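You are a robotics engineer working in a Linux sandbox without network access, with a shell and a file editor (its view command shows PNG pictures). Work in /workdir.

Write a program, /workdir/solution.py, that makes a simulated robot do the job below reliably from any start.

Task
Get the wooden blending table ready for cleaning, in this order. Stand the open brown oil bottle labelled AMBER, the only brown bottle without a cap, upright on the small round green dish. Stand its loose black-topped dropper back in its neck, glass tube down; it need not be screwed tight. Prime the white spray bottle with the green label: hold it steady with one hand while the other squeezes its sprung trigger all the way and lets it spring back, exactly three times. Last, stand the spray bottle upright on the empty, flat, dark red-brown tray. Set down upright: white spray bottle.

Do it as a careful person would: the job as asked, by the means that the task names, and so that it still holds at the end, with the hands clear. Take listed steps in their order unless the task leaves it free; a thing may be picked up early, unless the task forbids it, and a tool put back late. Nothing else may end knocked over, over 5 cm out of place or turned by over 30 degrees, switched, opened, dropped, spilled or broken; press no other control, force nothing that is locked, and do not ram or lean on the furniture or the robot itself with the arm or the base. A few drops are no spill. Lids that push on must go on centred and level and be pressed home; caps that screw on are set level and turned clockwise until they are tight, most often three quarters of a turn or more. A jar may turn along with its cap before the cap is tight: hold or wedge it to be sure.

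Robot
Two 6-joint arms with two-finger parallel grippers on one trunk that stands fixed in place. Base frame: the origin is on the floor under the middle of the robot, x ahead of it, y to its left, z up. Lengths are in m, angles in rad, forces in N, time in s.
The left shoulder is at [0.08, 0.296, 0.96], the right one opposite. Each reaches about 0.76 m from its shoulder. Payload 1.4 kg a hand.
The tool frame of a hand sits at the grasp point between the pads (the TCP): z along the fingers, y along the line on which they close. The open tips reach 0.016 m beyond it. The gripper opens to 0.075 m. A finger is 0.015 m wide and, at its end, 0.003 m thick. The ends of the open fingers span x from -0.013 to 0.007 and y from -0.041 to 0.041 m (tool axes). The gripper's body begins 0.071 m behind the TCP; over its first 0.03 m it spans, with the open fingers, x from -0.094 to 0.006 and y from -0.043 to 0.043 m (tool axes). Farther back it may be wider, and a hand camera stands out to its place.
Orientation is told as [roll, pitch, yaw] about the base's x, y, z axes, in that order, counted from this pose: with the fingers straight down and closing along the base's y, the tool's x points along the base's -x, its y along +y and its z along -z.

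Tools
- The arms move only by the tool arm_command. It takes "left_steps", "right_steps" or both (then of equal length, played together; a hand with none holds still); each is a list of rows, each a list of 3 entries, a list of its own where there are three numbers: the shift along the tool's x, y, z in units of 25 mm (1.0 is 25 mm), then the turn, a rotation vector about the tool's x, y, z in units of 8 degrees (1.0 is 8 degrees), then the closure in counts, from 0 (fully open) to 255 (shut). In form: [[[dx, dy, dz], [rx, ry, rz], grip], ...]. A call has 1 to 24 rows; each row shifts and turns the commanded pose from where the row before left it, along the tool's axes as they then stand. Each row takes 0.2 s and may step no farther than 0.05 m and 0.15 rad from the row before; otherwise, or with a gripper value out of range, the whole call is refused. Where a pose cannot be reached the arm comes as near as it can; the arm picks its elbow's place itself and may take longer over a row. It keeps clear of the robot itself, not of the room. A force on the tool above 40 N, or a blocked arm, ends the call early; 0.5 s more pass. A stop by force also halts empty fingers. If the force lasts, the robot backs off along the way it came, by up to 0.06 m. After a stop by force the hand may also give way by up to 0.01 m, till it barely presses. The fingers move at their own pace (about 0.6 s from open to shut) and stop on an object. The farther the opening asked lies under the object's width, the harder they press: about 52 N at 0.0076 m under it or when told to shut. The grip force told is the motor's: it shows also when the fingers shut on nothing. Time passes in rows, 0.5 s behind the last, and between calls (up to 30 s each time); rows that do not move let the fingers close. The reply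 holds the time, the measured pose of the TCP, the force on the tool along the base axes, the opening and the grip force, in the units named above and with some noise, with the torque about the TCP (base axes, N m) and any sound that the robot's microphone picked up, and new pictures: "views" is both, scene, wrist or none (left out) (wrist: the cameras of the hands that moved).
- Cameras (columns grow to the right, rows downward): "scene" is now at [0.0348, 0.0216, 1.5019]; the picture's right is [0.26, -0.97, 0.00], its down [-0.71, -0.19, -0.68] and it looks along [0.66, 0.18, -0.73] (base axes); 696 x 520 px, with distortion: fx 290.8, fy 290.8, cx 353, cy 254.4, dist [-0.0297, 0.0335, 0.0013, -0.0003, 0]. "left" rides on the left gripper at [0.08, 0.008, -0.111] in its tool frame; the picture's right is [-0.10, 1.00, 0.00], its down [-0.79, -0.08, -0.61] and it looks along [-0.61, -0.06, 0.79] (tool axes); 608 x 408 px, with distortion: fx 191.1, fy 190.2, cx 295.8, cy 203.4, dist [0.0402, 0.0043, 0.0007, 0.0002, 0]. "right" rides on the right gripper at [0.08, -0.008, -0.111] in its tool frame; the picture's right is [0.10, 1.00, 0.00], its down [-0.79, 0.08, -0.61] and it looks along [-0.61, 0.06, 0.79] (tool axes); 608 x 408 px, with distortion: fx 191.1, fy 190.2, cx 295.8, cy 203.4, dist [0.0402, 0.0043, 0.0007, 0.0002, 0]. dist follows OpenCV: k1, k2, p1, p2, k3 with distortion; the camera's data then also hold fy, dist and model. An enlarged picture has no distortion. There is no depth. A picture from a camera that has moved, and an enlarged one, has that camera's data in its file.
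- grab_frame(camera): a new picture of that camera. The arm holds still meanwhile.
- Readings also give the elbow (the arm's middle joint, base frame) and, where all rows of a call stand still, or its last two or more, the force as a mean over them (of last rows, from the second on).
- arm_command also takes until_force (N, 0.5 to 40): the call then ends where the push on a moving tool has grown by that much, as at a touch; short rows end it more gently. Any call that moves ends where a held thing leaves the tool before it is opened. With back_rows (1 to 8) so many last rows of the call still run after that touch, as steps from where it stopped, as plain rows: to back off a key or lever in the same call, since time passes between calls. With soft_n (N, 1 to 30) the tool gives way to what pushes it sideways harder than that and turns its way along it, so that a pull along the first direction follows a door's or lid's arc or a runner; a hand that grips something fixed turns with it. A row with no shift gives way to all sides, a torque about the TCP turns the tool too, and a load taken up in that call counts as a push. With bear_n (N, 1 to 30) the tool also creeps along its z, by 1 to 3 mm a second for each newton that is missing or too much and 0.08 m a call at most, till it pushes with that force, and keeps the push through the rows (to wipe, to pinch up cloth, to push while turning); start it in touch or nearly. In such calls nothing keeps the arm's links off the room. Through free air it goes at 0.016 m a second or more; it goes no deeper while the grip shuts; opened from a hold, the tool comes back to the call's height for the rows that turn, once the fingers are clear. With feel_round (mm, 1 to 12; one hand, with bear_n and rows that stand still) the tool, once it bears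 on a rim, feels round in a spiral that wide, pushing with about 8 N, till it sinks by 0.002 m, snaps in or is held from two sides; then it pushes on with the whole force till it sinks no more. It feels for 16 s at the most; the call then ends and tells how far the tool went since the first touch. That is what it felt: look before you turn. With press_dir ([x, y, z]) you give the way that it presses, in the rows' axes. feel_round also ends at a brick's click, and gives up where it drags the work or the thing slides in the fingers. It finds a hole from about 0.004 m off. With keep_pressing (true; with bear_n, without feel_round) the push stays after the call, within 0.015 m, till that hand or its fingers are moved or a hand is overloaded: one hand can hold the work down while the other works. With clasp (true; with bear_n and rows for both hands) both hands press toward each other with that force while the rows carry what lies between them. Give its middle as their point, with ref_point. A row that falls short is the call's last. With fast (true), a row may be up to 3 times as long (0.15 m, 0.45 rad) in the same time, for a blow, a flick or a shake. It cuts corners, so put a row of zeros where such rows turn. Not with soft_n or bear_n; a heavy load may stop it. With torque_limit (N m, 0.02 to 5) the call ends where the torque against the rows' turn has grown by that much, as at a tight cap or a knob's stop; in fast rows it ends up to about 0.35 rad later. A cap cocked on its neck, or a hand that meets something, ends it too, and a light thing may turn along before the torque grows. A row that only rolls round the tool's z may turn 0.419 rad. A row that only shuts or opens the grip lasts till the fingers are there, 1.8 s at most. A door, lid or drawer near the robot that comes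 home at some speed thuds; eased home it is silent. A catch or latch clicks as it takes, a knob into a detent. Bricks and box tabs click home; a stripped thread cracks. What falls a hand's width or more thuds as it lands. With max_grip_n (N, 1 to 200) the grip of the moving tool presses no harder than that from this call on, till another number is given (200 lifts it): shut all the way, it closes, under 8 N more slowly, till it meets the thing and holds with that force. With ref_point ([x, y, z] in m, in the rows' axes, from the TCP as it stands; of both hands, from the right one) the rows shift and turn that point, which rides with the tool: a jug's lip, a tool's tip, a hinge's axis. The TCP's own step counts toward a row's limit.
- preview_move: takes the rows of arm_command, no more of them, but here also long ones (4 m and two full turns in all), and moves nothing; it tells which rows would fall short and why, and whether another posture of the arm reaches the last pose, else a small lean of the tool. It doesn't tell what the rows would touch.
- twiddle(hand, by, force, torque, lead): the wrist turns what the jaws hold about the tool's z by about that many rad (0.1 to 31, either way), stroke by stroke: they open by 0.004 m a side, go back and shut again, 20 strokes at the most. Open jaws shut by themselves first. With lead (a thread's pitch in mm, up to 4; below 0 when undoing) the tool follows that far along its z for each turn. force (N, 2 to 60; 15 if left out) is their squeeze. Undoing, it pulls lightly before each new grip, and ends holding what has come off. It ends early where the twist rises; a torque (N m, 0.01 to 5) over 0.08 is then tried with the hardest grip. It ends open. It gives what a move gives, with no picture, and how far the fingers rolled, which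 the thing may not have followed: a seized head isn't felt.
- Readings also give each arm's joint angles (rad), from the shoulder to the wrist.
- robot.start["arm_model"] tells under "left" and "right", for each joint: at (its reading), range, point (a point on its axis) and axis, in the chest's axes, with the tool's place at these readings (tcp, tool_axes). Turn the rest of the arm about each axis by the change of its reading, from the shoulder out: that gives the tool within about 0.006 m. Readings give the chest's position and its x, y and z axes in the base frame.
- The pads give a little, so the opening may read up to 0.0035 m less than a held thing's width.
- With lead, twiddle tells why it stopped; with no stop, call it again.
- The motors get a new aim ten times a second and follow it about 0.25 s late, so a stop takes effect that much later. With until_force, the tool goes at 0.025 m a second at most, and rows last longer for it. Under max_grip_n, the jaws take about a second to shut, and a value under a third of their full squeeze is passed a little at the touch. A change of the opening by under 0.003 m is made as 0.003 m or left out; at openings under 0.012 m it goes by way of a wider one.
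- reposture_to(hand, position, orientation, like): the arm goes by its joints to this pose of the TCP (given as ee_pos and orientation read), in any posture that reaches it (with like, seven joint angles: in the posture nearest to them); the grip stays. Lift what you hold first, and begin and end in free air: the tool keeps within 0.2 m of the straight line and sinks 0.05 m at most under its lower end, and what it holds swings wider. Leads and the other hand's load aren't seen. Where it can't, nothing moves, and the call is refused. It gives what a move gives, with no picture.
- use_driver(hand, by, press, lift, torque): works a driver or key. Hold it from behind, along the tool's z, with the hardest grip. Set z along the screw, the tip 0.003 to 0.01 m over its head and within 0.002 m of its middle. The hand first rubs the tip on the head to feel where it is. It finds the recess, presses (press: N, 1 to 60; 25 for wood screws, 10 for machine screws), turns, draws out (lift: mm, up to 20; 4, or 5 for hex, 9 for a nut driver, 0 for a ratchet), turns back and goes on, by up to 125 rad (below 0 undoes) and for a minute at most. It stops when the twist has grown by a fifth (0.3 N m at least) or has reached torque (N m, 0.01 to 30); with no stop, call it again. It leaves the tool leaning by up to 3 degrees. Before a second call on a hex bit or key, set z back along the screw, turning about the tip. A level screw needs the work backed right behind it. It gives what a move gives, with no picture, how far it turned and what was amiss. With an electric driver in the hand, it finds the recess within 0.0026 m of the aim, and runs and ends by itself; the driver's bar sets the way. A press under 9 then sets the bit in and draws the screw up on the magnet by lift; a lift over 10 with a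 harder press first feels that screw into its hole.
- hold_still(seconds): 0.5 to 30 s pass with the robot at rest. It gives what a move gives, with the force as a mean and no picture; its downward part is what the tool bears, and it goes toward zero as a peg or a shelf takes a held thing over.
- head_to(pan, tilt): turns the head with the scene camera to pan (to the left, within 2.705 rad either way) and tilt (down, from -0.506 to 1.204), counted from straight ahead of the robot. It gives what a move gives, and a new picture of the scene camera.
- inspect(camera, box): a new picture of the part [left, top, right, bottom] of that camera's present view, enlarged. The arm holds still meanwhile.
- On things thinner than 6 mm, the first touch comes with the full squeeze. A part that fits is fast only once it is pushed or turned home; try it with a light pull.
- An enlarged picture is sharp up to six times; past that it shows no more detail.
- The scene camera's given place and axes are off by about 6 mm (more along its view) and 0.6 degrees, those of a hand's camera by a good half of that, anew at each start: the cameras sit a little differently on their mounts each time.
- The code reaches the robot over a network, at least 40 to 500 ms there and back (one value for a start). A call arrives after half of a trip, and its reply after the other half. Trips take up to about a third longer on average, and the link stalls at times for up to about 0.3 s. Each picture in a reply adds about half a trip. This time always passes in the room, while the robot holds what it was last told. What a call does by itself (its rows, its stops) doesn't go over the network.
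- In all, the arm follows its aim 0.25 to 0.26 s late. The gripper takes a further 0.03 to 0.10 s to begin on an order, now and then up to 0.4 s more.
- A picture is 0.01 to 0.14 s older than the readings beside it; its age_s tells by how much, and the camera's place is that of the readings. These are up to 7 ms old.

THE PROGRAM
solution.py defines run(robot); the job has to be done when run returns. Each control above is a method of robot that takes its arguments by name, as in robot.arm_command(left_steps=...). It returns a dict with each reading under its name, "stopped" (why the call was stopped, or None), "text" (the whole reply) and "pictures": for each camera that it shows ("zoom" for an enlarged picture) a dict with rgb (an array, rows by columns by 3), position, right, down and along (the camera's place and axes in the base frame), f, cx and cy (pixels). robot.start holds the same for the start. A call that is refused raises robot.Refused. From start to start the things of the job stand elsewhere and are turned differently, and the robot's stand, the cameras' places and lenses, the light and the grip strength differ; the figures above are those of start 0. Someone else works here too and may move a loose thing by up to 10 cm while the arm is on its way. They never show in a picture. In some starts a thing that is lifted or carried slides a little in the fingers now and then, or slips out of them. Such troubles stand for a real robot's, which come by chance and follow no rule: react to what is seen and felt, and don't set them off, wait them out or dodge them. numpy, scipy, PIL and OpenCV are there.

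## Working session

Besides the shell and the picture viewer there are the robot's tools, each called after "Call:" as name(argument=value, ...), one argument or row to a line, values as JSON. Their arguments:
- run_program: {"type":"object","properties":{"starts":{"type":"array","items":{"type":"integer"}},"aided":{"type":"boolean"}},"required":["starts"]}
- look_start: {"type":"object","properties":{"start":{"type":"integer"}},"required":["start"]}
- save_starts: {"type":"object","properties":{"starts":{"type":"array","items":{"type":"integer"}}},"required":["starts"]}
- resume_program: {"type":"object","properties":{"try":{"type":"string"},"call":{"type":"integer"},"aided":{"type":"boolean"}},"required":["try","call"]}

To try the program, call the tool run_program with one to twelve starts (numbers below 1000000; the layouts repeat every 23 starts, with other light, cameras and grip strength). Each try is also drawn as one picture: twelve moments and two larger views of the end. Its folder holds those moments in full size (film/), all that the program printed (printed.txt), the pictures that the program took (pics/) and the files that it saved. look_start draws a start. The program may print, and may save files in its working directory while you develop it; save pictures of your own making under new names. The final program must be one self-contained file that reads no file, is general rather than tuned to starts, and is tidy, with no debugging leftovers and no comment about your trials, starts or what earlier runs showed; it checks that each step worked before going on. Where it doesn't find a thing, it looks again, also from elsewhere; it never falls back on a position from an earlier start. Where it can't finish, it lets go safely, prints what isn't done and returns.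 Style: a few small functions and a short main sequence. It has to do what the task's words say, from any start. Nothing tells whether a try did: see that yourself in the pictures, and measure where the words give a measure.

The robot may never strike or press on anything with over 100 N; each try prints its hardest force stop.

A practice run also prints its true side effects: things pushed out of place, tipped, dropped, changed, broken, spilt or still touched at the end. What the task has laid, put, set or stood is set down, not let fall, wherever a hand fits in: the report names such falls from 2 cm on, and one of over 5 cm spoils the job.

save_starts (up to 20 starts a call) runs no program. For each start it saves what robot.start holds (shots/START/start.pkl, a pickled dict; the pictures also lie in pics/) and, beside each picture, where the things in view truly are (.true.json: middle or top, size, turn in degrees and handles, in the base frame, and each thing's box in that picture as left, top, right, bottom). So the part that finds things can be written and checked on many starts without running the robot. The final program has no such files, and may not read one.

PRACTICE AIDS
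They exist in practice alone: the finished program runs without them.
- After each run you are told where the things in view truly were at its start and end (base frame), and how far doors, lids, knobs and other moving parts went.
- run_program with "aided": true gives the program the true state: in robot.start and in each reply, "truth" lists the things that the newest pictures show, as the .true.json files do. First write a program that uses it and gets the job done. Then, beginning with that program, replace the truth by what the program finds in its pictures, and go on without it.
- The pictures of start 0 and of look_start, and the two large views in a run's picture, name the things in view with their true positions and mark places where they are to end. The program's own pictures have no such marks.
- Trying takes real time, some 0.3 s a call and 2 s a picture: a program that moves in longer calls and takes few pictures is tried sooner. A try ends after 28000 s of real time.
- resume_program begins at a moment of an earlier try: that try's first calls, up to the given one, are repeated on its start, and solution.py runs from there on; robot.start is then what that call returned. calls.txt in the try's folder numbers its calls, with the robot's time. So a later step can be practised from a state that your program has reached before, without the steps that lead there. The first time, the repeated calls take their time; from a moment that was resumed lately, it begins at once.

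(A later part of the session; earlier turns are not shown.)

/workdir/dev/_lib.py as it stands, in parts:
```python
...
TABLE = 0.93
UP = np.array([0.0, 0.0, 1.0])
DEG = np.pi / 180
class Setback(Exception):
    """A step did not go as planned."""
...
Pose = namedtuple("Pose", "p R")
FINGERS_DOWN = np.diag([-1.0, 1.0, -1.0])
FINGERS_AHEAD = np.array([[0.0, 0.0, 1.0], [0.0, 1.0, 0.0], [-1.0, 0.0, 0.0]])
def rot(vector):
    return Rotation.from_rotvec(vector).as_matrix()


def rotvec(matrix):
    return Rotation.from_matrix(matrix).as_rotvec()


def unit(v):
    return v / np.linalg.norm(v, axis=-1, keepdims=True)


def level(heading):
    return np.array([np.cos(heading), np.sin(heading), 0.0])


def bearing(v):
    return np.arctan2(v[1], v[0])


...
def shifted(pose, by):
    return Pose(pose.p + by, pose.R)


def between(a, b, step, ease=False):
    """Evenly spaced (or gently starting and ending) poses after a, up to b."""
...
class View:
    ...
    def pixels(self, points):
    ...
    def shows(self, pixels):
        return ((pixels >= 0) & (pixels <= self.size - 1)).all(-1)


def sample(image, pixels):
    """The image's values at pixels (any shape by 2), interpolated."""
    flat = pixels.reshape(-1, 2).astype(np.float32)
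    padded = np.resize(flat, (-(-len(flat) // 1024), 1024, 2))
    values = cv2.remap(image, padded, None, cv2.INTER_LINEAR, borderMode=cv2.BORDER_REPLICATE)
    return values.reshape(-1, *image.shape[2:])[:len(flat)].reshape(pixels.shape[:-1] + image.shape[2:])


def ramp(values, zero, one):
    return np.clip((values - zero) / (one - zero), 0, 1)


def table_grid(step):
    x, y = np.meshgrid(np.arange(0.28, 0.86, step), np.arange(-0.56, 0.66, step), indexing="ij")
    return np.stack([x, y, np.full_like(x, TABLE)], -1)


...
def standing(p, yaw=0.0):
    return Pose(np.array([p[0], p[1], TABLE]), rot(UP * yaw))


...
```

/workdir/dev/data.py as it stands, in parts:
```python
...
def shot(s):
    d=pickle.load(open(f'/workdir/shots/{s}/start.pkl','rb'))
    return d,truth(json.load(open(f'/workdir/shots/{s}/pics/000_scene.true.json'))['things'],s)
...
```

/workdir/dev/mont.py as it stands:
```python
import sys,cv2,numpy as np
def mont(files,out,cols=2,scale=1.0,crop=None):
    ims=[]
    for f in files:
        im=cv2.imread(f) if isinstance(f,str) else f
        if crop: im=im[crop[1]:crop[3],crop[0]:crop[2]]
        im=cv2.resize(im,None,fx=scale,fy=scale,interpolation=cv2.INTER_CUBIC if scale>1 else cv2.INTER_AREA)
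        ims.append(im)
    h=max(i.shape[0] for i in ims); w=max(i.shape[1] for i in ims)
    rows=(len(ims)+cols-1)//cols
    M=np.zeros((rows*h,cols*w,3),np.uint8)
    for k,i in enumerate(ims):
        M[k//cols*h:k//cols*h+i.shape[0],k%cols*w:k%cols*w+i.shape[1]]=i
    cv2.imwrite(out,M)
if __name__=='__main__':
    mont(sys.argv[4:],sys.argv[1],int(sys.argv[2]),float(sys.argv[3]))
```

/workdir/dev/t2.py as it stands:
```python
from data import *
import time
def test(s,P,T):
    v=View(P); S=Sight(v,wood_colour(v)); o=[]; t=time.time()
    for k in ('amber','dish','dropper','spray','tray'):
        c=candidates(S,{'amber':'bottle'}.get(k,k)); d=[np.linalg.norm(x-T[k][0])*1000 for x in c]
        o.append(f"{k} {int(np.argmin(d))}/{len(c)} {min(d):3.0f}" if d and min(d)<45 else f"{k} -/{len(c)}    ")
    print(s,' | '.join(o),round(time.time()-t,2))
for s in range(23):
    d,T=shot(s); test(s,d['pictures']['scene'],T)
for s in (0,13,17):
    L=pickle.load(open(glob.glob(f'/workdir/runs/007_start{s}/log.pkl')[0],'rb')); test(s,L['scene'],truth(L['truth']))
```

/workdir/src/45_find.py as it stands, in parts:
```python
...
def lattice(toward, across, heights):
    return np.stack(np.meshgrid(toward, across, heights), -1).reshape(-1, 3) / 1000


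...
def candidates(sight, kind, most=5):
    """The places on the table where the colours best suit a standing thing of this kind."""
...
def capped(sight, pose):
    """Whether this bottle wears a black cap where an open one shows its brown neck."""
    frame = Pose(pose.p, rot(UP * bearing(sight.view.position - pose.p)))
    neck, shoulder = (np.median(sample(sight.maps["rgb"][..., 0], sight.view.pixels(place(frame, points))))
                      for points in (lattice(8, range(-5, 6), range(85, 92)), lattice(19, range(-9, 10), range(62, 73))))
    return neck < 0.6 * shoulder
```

```bash
cd /workdir
cat > src/50_arm.py <<'E'


# ---------------------------------------------------------------- the arms
# A stance is a level-handed pose of the TCP: x, y, z, heading, pitch.

OPEN = 0.075
FINGER = np.array([(6, 0, 16), (-9, 0, 16), (-13, 0, 0), (-24, 0, -20), (-46, 0, -43), (-69, 0, -58), (-94, 0, -68),
                   (6, 0, -68), (6, 3, 16), (6, 9, -20), (6, 20, -68), (-46, 20, -68), (-94, 14, -68)]) / 1000
PALM = lattice([-94, -44, 6], [-43, 0, 43], [-71, -98])
WRIST = np.array([(-44, 0, -115, 30), (-44, 0, -160, 38), (-90, 0, -166, 36), (82, 0, -119, 17), (45, 0, -120, 8),
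                  (12, 0, -121, 8)]) / 1000


def hand_parts(opening):
    return [(FINGER + [0, opening / 2, 0]) * [1, side, 1] for side in (1, -1)] + [PALM]


def hand_balls(opening=OPEN):
    """The hand as balls (x, y, z, radius) in the tool frame."""
    points = np.vstack(hand_parts(opening))
    return np.vstack([np.c_[points, np.full(len(points), 0.004)], WRIST])


def pose_at(stance):
    stance = np.asarray(stance)
    return Pose(stance[..., :3], rot(stance[..., 3:4] * UP) @ rot(stance[..., 4:5] * [0, 1, 0]) @ FINGERS_AHEAD)


def stance_of(pose):
    heading = bearing(np.cross(pose.R[:, 1], UP))
    return np.r_[pose.p, heading, np.arctan2(-pose.R[2, 2], pose.R[:, 2] @ level(heading))]


def linkage(base, poses):
    """For many poses: whether the arm reaches them, its strain, and balls along its links."""
    x, y, z = np.moveaxis(poses.R, -1, 0)
    wrist = poses.p - 0.1663 * z - 0.044 * x - base
    out = unit(wrist * [1, 1, 0])
    side = np.cross(UP, out)
    bend, pitch = np.arcsin((z * side).sum(1).clip(-1, 1)), np.arctan2(-z[:, 2], (z * out).sum(1))
    roll, radius = np.arctan2((x * side).sum(1), (y * side).sum(1)), (wrist * out).sum(1)
    far, high = radius - 0.02 - 0.074 * np.cos(pitch), wrist[:, 2] + 0.074 * np.sin(pitch)
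    span = np.hypot(far, high)
    upper = np.arctan2(high, far) + np.arccos(((0.264 ** 2 + span ** 2 - 0.2522 ** 2) / (0.528 * span)).clip(-1, 1))
    elbow_far, elbow_high = 0.264 * np.cos(upper), 0.264 * np.sin(upper)
    flex = pitch + np.arctan2(high - elbow_high, far - elbow_far) - 0.24
    reached = ((span < 0.508) & (span > 0.17) & (radius > 0.07) & (out[:, 0] > 0.1) & (upper < 2.7)
               & (np.abs(flex) < 1.42) & (np.abs(bend) < 1.2) & (np.abs(roll) < 1.95))
    elbow, joint = (base + (0.02 + f)[:, None] * out + h[:, None] * UP for f, h in ((elbow_far, elbow_high), (far, high)))
    links = [elbow + t * (joint - elbow) for t in np.linspace(0, 1, 5)] + [(elbow + base) / 2]
    balls = np.dstack([np.stack(links, 1), np.full((len(span), len(links)), 0.05)])
    return reached, bend ** 2 + 0.5 * ramp(span, 0.47, 0.51), balls


class Arm:
    """One arm. Its pose is the reading, corrected by what its camera last showed."""

    def __init__(self, robot, side):
        self.robot, self.side = robot, side
        outward = 1 if side == "left" else -1
        self.base = np.array([0.06, 0.3 * outward, 0.96])
        self.home = np.r_[self.base + 0.2 * level(30 * DEG * outward) + 0.19 * UP, 30 * DEG * outward, 40 * DEG]
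        self.reply, self.grip = robot.start, 0
        self.turn, self.shift = np.eye(3), np.zeros(3)
        self.axes = self.reading.R

    @property
    def reading(self):
        turn = Rotation.from_euler("xyz", self.reply[self.side + "_orientation"]).as_matrix()
        return Pose(np.array(self.reply[self.side + "_ee_pos"]), turn @ FINGERS_DOWN)

    @property
    def pose(self):
        return Pose(self.reading.p + self.shift, self.reading.R @ self.turn)

    @property
    def width(self):
        return self.reply[self.side + "_width"]

    def send(self, rows, **options):
        """Play rows; returns why the call was stopped, if it was."""
        self.reply = self.robot.arm_command(**{self.side + "_steps": rows}, **options)
        if self.reply["stopped"]:
            self.axes = self.reading.R
        return self.reply["stopped"]

    def follow(self, poses, **options):
        rows, last = [], self.pose
        for pose in map(Pose, *poses):
            shift, turn = pose.p - last.p, pose.R @ last.R.T
            rows.append([(shift @ self.axes / 0.025).tolist(), (rotvec(turn) @ self.axes / (8 * DEG)).tolist(), self.grip])
            self.axes, last = turn @ self.axes, pose
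        for first in range(0, len(rows), 24):
            stopped = self.send(rows[first:first + 24], **options)
            if stopped and "until_force" not in options:
                raise Setback(f"the {self.side} arm was stopped: {stopped}")

    def move(self, goal, step=0.02, within=None, **options):
        """Go straight to goal; with within, correct till the hand has come to rest that near it."""
        self.follow(between(self.pose, goal, step, ease=True), **options)
        for _ in range(4 if within else 0):
            if np.linalg.norm(goal.p - self.pose.p) < within:
                break
            self.follow(between(self.pose, goal, step))

    def jaws(self, opening, force=30):
        self.grip = int(round(255 * (1 - opening / OPEN)))
        self.send([[[0, 0, 0], [0, 0, 0], self.grip]], max_grip_n=force)
E
cat > src/60_plan.py <<'E'


# ---------------------------------------------------------------- planning
# An obstacle is an upright rounded block: x, y, yaw, half length, half width, rounding, bottom, top.

BLOCKS = {  # ahead of the middle, half length, half width, rounding, bottom, top
    "bottle": [(0, 0, 0, 0.022, 0, 0.093)],
    "dropper": [(0, 0, 0, 0.018, 0, 0.112)],
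    "dish": [(0, 0, 0, 0.03, -0.1, -0.005)],
    "tray": [(0, 0.065, 0.045, 0, -0.1, -0.005)],
    "spray": [(0, 0.022, 0, 0.03, 0, 0.14), (0, 0, 0, 0.026, 0.14, 0.2), (0.01, 0.038, 0, 0.014, 0.2, 0.27)],
}
LOADS = {  # the carried thing as balls
    "bottle": np.array([(0, 0, z, 22) for z in (25, 65)]) / 1000,
    "dropper": np.array([(0, 0, z, 8) for z in (8, 35, 70)]) / 1000,
    "spray": np.array([(x, 0, z, 30) for x in (-22, 22) for z in (32, 70, 110)] + [(x, 0, 245, 25) for x in (-20, 38)]) / 1000,
}

# height on the thing, distance short of its axis, pitch, heading from the thing's x, jaw opening,
# width when held, force, stand-off behind and above, and how much the planner dislikes it.
Grasp = namedtuple("Grasp", "height short pitch heading opening width force back up cost")
AROUND = np.arange(0, 360, 10) * DEG
BODY = [Grasp(0.065, 0.012, 20 * DEG, h, OPEN, 0.058, 30, 0.085, 0.025, 0) for h in (0, np.pi)]
GRASPS = {
    "bottle": [Grasp(0.056, 0, p * DEG, h, OPEN, 0.043, 20, 0.075, 0.05, (35 - p) / 50)
               for p in (20, 25, 30, 35) for h in AROUND],
    "dropper": [Grasp(0.078, 0, p * DEG, h, OPEN, 0.025, 20, 0.05, 0.08, (45 - p) / 50)
                for p in (25, 30, 35, 40, 45) for h in AROUND],
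    "spray": BODY + [Grasp(0.188, 0.004, 0, h * DEG, 0.056, 0.027, 30, 0.085, 0, 0.3 + (abs(h) > 80))
                     for h in range(-90, 91, 15)],
}
LIFT = {"bottle": 0.024, "dropper": 0.112, "spray": 0.026}
PINCHES = [Grasp(0.204, 0.003, 10 * DEG, h, OPEN, 0.06, 45, 0.07, 0, 0) for h in (-np.pi / 2, np.pi / 2)]
PINCH_AHEAD = 0.014
TIGHT, ROOMY = 0.014, 0.04
Carry = namedtuple("Carry", "arm kind grasp goal")


def yaw_of(pose):
    return bearing(pose.R[:, 0])


def blocks_of(kind, pose):
    yaw = yaw_of(pose)
    return [(*(pose.p + ahead * level(yaw))[:2], yaw, *size, pose.p[2] + low, pose.p[2] + high)
            for ahead, *size, low, high in BLOCKS[kind]]


def gaps(balls, blocks):
    """The distance from each ball to the nearest block."""
    x, y, z, radius = np.moveaxis(balls, -1, 0)
    least = np.ones_like(x)
    for bx, by, yaw, long, wide, rounding, low, high in blocks:
        c, s = np.cos(yaw), np.sin(yaw)
        along, across = np.abs((x - bx) * c + (y - by) * s) - long, np.abs((y - by) * c - (x - bx) * s) - wide
        beside, above = np.hypot(along.clip(0), across.clip(0)) - rounding, np.maximum(low - z, z - high)
        least = np.minimum(least, np.hypot(beside.clip(0), above.clip(0)) + np.maximum(beside, above).clip(None, 0))
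    return least - radius


def room(arm, stances, blocks, load=None):
    """For each stance, the clearance of arm and load (-1 out of reach) and the arm's strain."""
    poses = pose_at(stances.reshape(-1, 5))
    reached, strain, links = linkage(arm.base, poses)
    own = hand_balls() if load is None else np.vstack([hand_balls(0.05), load])
    hand = np.dstack([poses.p[reached, None] + own[:, :3] @ poses.R[reached].transpose(0, 2, 1),
                      np.tile(own[:, 3], (reached.sum(), 1))])
    floor = (hand[..., 2] - hand[..., 3]).min(1) - TABLE + 0.02
    clear = np.full(len(reached), -1.0)
    clear[reached] = np.minimum(gaps(np.hstack([hand, links[reached]]), blocks).min(1), floor)
    return clear.reshape(stances.shape[:-1]), strain.reshape(stances.shape[:-1])


def sweep(arm, a, b, shares):
    """Stances from a to b, swinging about the arm's base."""
    def polar(s):
        d = s[..., :2] - arm.base[:2]
        yaw = np.arctan2(d[..., 1], d[..., 0])
        bend = (s[..., 3] - yaw + np.pi) % (2 * np.pi) - np.pi
        return np.stack([yaw, np.hypot(d[..., 0], d[..., 1]), s[..., 2], bend, s[..., 4]], -1)[..., None, :]

    yaw, far, z, bend, pitch = np.moveaxis(polar(a) + shares[:, None] * (polar(b) - polar(a)), -1, 0)
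    return np.stack([arm.base[0] + far * np.cos(yaw), arm.base[1] + far * np.sin(yaw), z, yaw + bend, pitch], -1)


def route(arm, a, b, blocks, load=None):
    """The clearance and the stances of a good way from a to b; a load stays level and at its height."""
    shares = np.linspace(0, 1, 14)
    middle = sweep(arm, a, b, np.array([0.5]))
    direct = room(arm, sweep(arm, a, b, np.linspace(0, 1, 28)), blocks, load)[0]
    if direct.min() >= min(ROOMY, direct[0] - 0.002, direct[-1] - 0.002) and direct.min() > 0:
        return direct.min(), [a, b]
    scatter = [0.09, 0.09, 0.07, 0.35, 0.15] if load is None else [0.08, 0.08, 0, 0.3, 0]
    vias = np.vstack([middle, middle + np.random.default_rng(0).normal(size=(250, 5)) * scatter])
    ways = np.hstack([sweep(arm, a, vias, shares), sweep(arm, vias, b, shares)])
    clear = room(arm, ways, blocks, load)[0]
    length = np.linalg.norm(np.diff(ways[..., :3], axis=1), axis=2).sum(1)
    best = np.argmax(clear.min(1).clip(None, ROOMY) + clear.clip(None, ROOMY).mean(1) - 0.02 * length)
    return clear[best].min(), [a, vias[best], b]


def grasp_stance(grasp, pose):
    heading = yaw_of(pose) + grasp.heading
    return np.r_[pose.p + grasp.height * UP - grasp.short * level(heading), heading, grasp.pitch]


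def stand_off(grasp, stance):
    """Where the hand waits and looks before it closes in, and where it goes after letting go."""
    heading = stance[..., 3:4]
    return stance + np.concatenate([-grasp.back * np.cos(heading), -grasp.back * np.sin(heading),
                                    0 * heading + grasp.up, 0 * heading, 0 * heading], -1)


def raised(stance, by):
    return stance + np.multiply.outer(by, [0, 0, 1, 0, 0])


def load_of(kind, grasp):
    hand = pose_at(grasp_stance(grasp, standing([0, 0])))
    return np.c_[(LOADS[kind][:, :3] + TABLE * UP - hand.p) @ hand.R, LOADS[kind][:, 3]]


def merit(arm, grasp, stances, blocks, lifts=0.0):
    """How good it is to grasp or let go at each stance: roomy and unstrained; -inf where it can't be done."""
    off = stand_off(grasp, stances)
    clear, strain = room(arm, np.stack([stances, off, (stances + off) / 2, raised(stances, lifts)], -2), blocks)
    clear = clear.min(-1)
    return np.where(clear > TIGHT, 60 * clear.clip(None, ROOMY) - strain.max(-1), -np.inf)


def plan_carry(arms, kind, pose, goals, blocks, costs=0.0, target=()):
    """The best arm, grasp and goal to carry a thing with, or None. target: blocks that it is put into."""
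    options, around = [], blocks + list(target)
    feet, yaws = np.array([g.p for g in goals]), np.array([yaw_of(g) for g in goals])
    for arm in arms:
        for grasp in GRASPS[kind]:
            pick = grasp_stance(grasp, pose)
            if np.cos(pick[3] - bearing(pick[:3] - arm.base)) < 0.2:
                continue
            first = merit(arm, grasp, pick, around, LIFT[kind]) - grasp.cost
            if first == -np.inf:
                continue
            headings = yaws + grasp.heading
            ahead = np.c_[np.cos(headings), np.sin(headings), 0 * headings]
            puts = np.c_[feet + grasp.height * UP - grasp.short * ahead, headings, 0 * headings + grasp.pitch]
            total = first + merit(arm, grasp, puts, blocks, LIFT[kind] + TABLE - feet[:, 2]) - costs
            options += [(total[k], arm, grasp, k, pick, puts[k]) for k in np.argsort(-total)[:3] if total[k] > -np.inf]
    for _, arm, grasp, k, pick, put in sorted(options, key=lambda option: -option[0])[:12]:
        lifted = raised(pick, LIFT[kind]), raised(put, LIFT[kind] + TABLE - feet[k, 2])
        if (route(arm, arm.home, stand_off(grasp, pick), around + blocks_of(kind, pose))[0] > TIGHT
                and route(arm, *lifted, blocks, load_of(kind, grasp))[0] > TIGHT
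                and route(arm, stand_off(grasp, put), arm.home, around + blocks_of(kind, goals[k]))[0] > TIGHT):
            return Carry(arm, kind, grasp, goals[k])
    return None


def pinch_stance(pinch, pose):
    return grasp_stance(pinch, shifted(pose, PINCH_AHEAD * pose.R[:, 0]))


def priming_merits(arms, poses, blocks):
    """For each pose of the spray bottle, the merit of the best way to prime it, and that way."""
    merits, ways = [], []
    for holder, squeezer in (arms, arms[::-1]):
        pinch_merits = [merit(squeezer, pinch, np.array([pinch_stance(pinch, p) for p in poses]), blocks) for pinch in PINCHES]
        for hold in BODY:
            hold_merit = merit(holder, hold, np.array([grasp_stance(hold, p) for p in poses]), blocks)
            for pinch, pinch_merit in zip(PINCHES, pinch_merits):
                if np.sin(hold.heading - pinch.heading) * squeezer.base[1] > 0:
                    merits.append(hold_merit + pinch_merit)
                    ways.append((holder, hold, squeezer, pinch))
    return np.max(merits, 0), [ways[k] for k in np.argmax(merits, 0)]
E
cat >> src/45_find.py <<'E'


def front_edge(sight):
    """How far ahead the table top begins."""
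    grid = table_grid(0.005)[:50, 50:170]
    off = np.median(sample(sight.maps["dim"], sight.view.pixels(grid)), 1) > 0.5
    return grid[np.flatnonzero(off).max() if off.any() else 0, 0, 0]


def clutter(sight, edge, known):
    """Blocks round the dark, tall things that stand on the table besides the known ones."""
    grid = table_grid(0.008)

    def share(colour, heights):
        return np.mean([sample(sight.maps[colour], sight.view.pixels(grid + h * UP)) for h in heights], 0)

    solid = (share("dark", [0.004, 0.07, 0.08, 0.1]) > 0.75) & (share("oil", [0.02, 0.04, 0.055]) > 0.75)
    solid &= sight.view.shows(sight.view.pixels(grid)) & (grid[..., 0] > edge + 0.12)
    for kind, pose in known.items():
        solid &= np.linalg.norm((grid - pose.p)[..., :2], axis=2) > (0.1 if kind == "tray" else 0.055)
    fronts = [strip[marks] for strip, marks in zip(np.array_split(grid, 50, 1), np.array_split(solid, 50, 1))]
    return [(cells[0, 0] + 0.15, cells[:, 1].mean(), 0, 0.15, 0.012, 0.005, TABLE, TABLE + 0.13) for cells in fronts if len(cells) > 3]
E
cat > dev/t3.py <<'E'
from data import *
import time
class R: pass
for s in range(23):
    d,T=shot(s); r=R(); r.start=d; arms=[Arm(r,'left'),Arm(r,'right')]
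    th={{'amber':'bottle'}.get(k,k):standing(*v) for k,v in T.items()}
    dx,dy=th['dropper'].p[:2]-[.57,.3]
    crowd=[(x+dx,y+dy,0,0,0,.022,TABLE,TABLE+.13) for x,y in [(.712,.257),(.718,.306),(.718,.359),(.677,.501),(.773,.398),(.816,.2),(.816,.15)]]
    def B(*ex): return crowd+[b for k,p in th.items() if k not in ex for b in blocks_of(k,p)]
    def show(c,p): 
        if c is None: return 'NONE'
        a=grasp_stance(c.grasp,p); b=grasp_stance(c.grasp,c.goal); w=lambda s:round((s[3]-bearing(s[:3]-c.arm.base)+np.pi)%(2*np.pi)/DEG-180)
        return f"{c.arm.side[0]} z{c.grasp.height} p{c.grasp.pitch/DEG:.0f} bend {w(a)},{w(b)}"
    t=time.time(); o=[]
    on=lambda z:[Pose(th['dish'].p+z*UP,rot(UP*y)) for y in AROUND]
    o.append(show(plan_carry(arms,'bottle',th['bottle'],on(.003),B('bottle')),th['bottle']))
    th['bottle']=on(.003)[0]
    o.append(show(plan_carry(arms,'dropper',th['dropper'],on(.022),B('bottle','dropper'),target=blocks_of('bottle',th['bottle'])),th['dropper']))
    th['dropper']=on(.022)[0]
    t1=time.time()
    m0=priming_merits(arms,[th['spray']],B('spray'))[0][0]
    P=[standing((x,y),a) for x in np.arange(.44+dx,.62,.03) for y in np.arange(-.21,.22,.03) for a in np.arange(0,360,15)*DEG]
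    P=[p for p in P if np.linalg.norm(p.p-th['dish'].p)>.12 and gaps(np.r_[p.p-.02*UP,.07],blocks_of('tray',th['tray']))>.01]
    m,w=priming_merits(arms,P,B('spray')); k=np.argsort(-m)[:150]; k=k[m[k]>-9]
    G=[P[i] for i in k]; c=plan_carry(arms,'spray',th['spray'],G,B('spray'),-m[k]+2*np.array([np.linalg.norm(g.p-th['spray'].p) for g in G]))
    o.append(f'm0 {m0:.1f} '+show(c,th['spray']))
    if c:
        th['spray']=c.goal; m,w=priming_merits(arms,[c.goal],B('spray')); o.append(f"{c.goal.p[:2]} m {m[0]:.1f} hold {w[0][0].side[0]}")
        G=[Pose(th['tray'].p+.004*UP,th['tray'].R@rot(UP*(a+b)*DEG)) for a in (0,180) for b in range(-20,21,5)]
        o.append(show(plan_carry(arms,'spray',th['spray'],G,B('spray')),th['spray']))
    print(s,' | '.join(o),round(t1-t,1),round(time.time()-t1,1))
E
cd dev; python3 t3.py
```

```text
0 l z0.056 p25 bend -3,4 | l z0.078 p35 bend -1,4 | m0 -inf r z0.188 p0 bend -13,14 | [0.44 0.09] m 3.9 hold r | r z0.188 p0 bend -31,19 0.4 0.6
1 l z0.056 p35 bend 13,2 | l z0.078 p35 bend -21,2 | m0 -inf l z0.065 p20 bend 11,-1 | [0.44 0.09] m 4.2 hold l | r z0.188 p0 bend 29,-42 0.4 0.8
2 l z0.056 p35 bend -4,-53 | l z0.078 p40 bend 0,-43 | m0 1.6 l z0.065 p20 bend 25,-2 | [ 0.44 -0.06] m 4.2 hold l | r z0.188 p0 bend 28,2 0.3 0.6
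3 l z0.056 p35 bend -40,-7 | l z0.078 p40 bend -18,3 | m0 3.3 r z0.188 p0 bend -24,-7 | [0.39 0.12] m 4.2 hold l | r z0.188 p0 bend -7,-12 0.2 0.8
4 l z0.056 p25 bend -37,-2 | l z0.078 p35 bend 4,-2 | m0 -inf l z0.065 p20 bend 24,-5 | [0.44 0.12] m 4.2 hold l | l z0.065 p20 bend -5,-10 0.4 0.8
5 l z0.056 p30 bend -8,-6 | l z0.078 p30 bend -16,4 | m0 -inf l z0.188 p0 bend 12,-5 | [0.44 0.12] m 4.1 hold l | r z0.188 p0 bend -3,-33 0.2 1.0
6 l z0.056 p35 bend 0,5 | l z0.078 p35 bend -10,5 | m0 4.0 r z0.065 p20 bend -3,4 | [0.44 0.03] m 4.2 hold r | r z0.065 p20 bend 4,16 0.4 0.6
7 l z0.056 p30 bend -30,0 | l z0.078 p35 bend -21,0 | m0 3.7 r z0.188 p0 bend -2,10 | [0.44 0.15] m 4.1 hold r | r z0.188 p0 bend -5,6 0.4 0.6
8 NONE | l z0.078 p35 bend 1,0 | m0 -inf l z0.188 p0 bend 16,-17 | [ 0.44 -0.06] m 4.1 hold l | r z0.188 p0 bend -2,-1 0.2 0.6
9 l z0.056 p30 bend -25,5 | l z0.078 p45 bend -12,5 | m0 3.1 r z0.065 p20 bend -14,6 | [0.39 0.15] m 4.2 hold r | r z0.065 p20 bend 6,2 0.4 0.8
10 l z0.056 p35 bend 18,-3 | l z0.078 p35 bend 0,-3 | m0 4.0 r z0.065 p20 bend -5,4 | [0.44 0.03] m 4.2 hold r | r z0.065 p20 bend 4,20 0.4 0.5
11 l z0.056 p35 bend 12,-1 | l z0.078 p45 bend -10,-1 | m0 2.0 l z0.188 p0 bend -3,24 | [ 0.5  -0.06] m 4.0 hold l | l z0.188 p0 bend -36,20 0.4 0.9
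12 l z0.056 p20 bend 0,2 | l z0.078 p35 bend 1,2 | m0 2.5 r z0.188 p0 bend 16,-12 | [ 0.47 -0.09] m 3.9 hold r | r z0.188 p0 bend -27,23 0.5 0.5
13 l z0.056 p30 bend -45,-21 | l z0.078 p45 bend -6,-11 | m0 -inf r z0.065 p20 bend -20,2 | [0.34 0.15] m 4.3 hold r | l z0.188 p0 bend -17,18 0.2 0.8
14 l z0.056 p30 bend -8,-7 | l z0.078 p35 bend -20,-7 | m0 -inf r z0.188 p0 bend 5,17 | [0.44 0.06] m 4.1 hold l | l z0.065 p20 bend -13,-2 0.4 0.4
15 l z0.056 p35 bend -3,-7 | l z0.078 p35 bend 0,-7 | m0 -inf r z0.188 p0 bend -14,13 | [ 0.44 -0.06] m 4.0 hold r | r z0.188 p0 bend -2,2 0.4 0.7
16 l z0.056 p35 bend 34,0 | l z0.078 p35 bend 1,0 | m0 2.4 r z0.188 p0 bend -14,1 | [ 0.44 -0.09] m 4.1 hold r | r z0.188 p0 bend 1,-1 0.4 0.9
17 NONE | l z0.078 p25 bend 1,-1 | m0 -inf l z0.188 p0 bend -14,21 | [0.47 0.  ] m 3.8 hold l | r z0.188 p0 bend -21,13 0.2 0.8
18 l z0.056 p30 bend 0,1 | l z0.078 p45 bend 4,1 | m0 -inf r z0.188 p0 bend -16,10 | [0.39 0.09] m 4.0 hold r | l z0.188 p0 bend 2,8 0.4 0.6
19 l z0.056 p30 bend 2,5 | l z0.078 p30 bend 0,5 | m0 3.8 r z0.188 p0 bend 6,-8 | [0.44 0.  ] m 4.2 hold l | r z0.188 p0 bend -8,1 0.4 0.4
20 l z0.056 p30 bend -5,-2 | l z0.078 p40 bend -4,-2 | m0 3.1 l z0.188 p0 bend -2,-6 | [0.39 0.15] m 3.7 hold r | l z0.188 p0 bend -6,8 0.5 0.7
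21 NONE | l z0.078 p45 bend -6,-2 | m0 -inf r z0.188 p0 bend 10,-7 | [0.39 0.12] m 4.2 hold l | r z0.188 p0 bend -7,-25 0.2 0.7
22 NONE | l z0.078 p35 bend 1,-1 | m0 2.4 r z0.188 p0 bend -20,10 | [ 0.44 -0.03] m 4.2 hold r | r z0.188 p0 bend -5,0 0.2 0.6
```

```bash
cd /workdir && ls -la src dev runs && wc -l src/*.py dev/*.py
```

```text
dev:
total 104
drwxr-xr-x 2 agent agent  4096 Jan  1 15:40 .
drwxr-xr-x 9 agent agent  4096 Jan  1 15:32 ..
-rw-r--r-- 1 agent agent 29992 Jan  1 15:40 _lib.py
-rw-r--r-- 1 agent agent  1295 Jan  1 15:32 arm0.py
-rw-r--r-- 1 agent agent  2470 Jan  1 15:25 base.py
-rw-r--r-- 1 agent agent   555 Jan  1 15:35 cm.py
-rw-r--r-- 1 agent agent   585 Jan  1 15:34 col.py
-rw-r--r-- 1 agent agent  1505 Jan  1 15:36 data.py
-rw-r--r-- 1 agent agent  1306 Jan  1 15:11 e1.py
-rw-r--r-- 1 agent agent  1440 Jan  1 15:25 e2.py
-rw-r--r-- 1 agent agent  1091 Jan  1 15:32 e3.py
-rw-r--r-- 1 agent agent  2065 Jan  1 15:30 manh.py
-rw-r--r-- 1 agent agent   714 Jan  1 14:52 mont.py
-rw-r--r-- 1 agent agent  1682 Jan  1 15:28 rect.py
-rw-r--r-- 1 agent agent   708 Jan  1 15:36 t1.py
-rw-r--r-- 1 agent agent   639 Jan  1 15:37 t2.py
-rw-r--r-- 1 agent agent  2183 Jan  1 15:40 t3.py
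-rw-r--r-- 1 agent agent   404 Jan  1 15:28 v1.py
-rw-r--r-- 1 agent agent   610 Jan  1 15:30 v2.py

runs:
total 36
drwxr-xr-x 9 agent agent 4096 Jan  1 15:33 .
drwxr-xr-x 9 agent agent 4096 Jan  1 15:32 ..
drwxr-xr-x 4 agent agent 4096 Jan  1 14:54 003_start11
drwxr-xr-x 4 agent agent 4096 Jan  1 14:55 004_start11
drwxr-xr-x 4 agent agent 4096 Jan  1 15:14 005_start11
drwxr-xr-x 4 agent agent 4096 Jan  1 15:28 006_start11
drwxr-xr-x 4 agent agent 4096 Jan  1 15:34 007_start0
drwxr-xr-x 4 agent agent 4096 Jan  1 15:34 007_start13
drwxr-xr-x 4 agent agent 4096 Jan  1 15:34 007_start17

src:
total 52
drwxr-xr-x 2 agent agent 4096 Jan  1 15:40 .
drwxr-xr-x 9 agent agent 4096 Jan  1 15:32 ..
-rw-r--r-- 1 agent agent 1697 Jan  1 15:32 10_head.py
-rw-r--r-- 1 agent agent 3392 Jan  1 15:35 20_view.py
-rw-r--r-- 1 agent agent 2066 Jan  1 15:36 30_shapes.py
-rw-r--r-- 1 agent agent 4650 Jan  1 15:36 40_fit.py
-rw-r--r-- 1 agent agent 4065 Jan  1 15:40 45_find.py
-rw-r--r-- 1 agent agent 5127 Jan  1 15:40 50_arm.py
-rw-r--r-- 1 agent agent 8995 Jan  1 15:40 60_plan.py
   63 src/10_head.py
   76 src/20_view.py
   45 src/30_shapes.py
   92 src/40_fit.py
   77 src/45_find.py
  108 src/50_arm.py
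  172 src/60_plan.py
  633 dev/_lib.py
   23 dev/arm0.py
   44 dev/base.py
    9 dev/cm.py
    9 dev/col.py
   30 dev/data.py
   25 dev/e1.py
   25 dev/e2.py
   20 dev/e3.py
   36 dev/manh.py
   16 dev/mont.py
   27 dev/rect.py
   13 dev/t1.py
   12 dev/t2.py
   31 dev/t3.py
    9 dev/v1.py
   11 dev/v2.py
 1606 total
```

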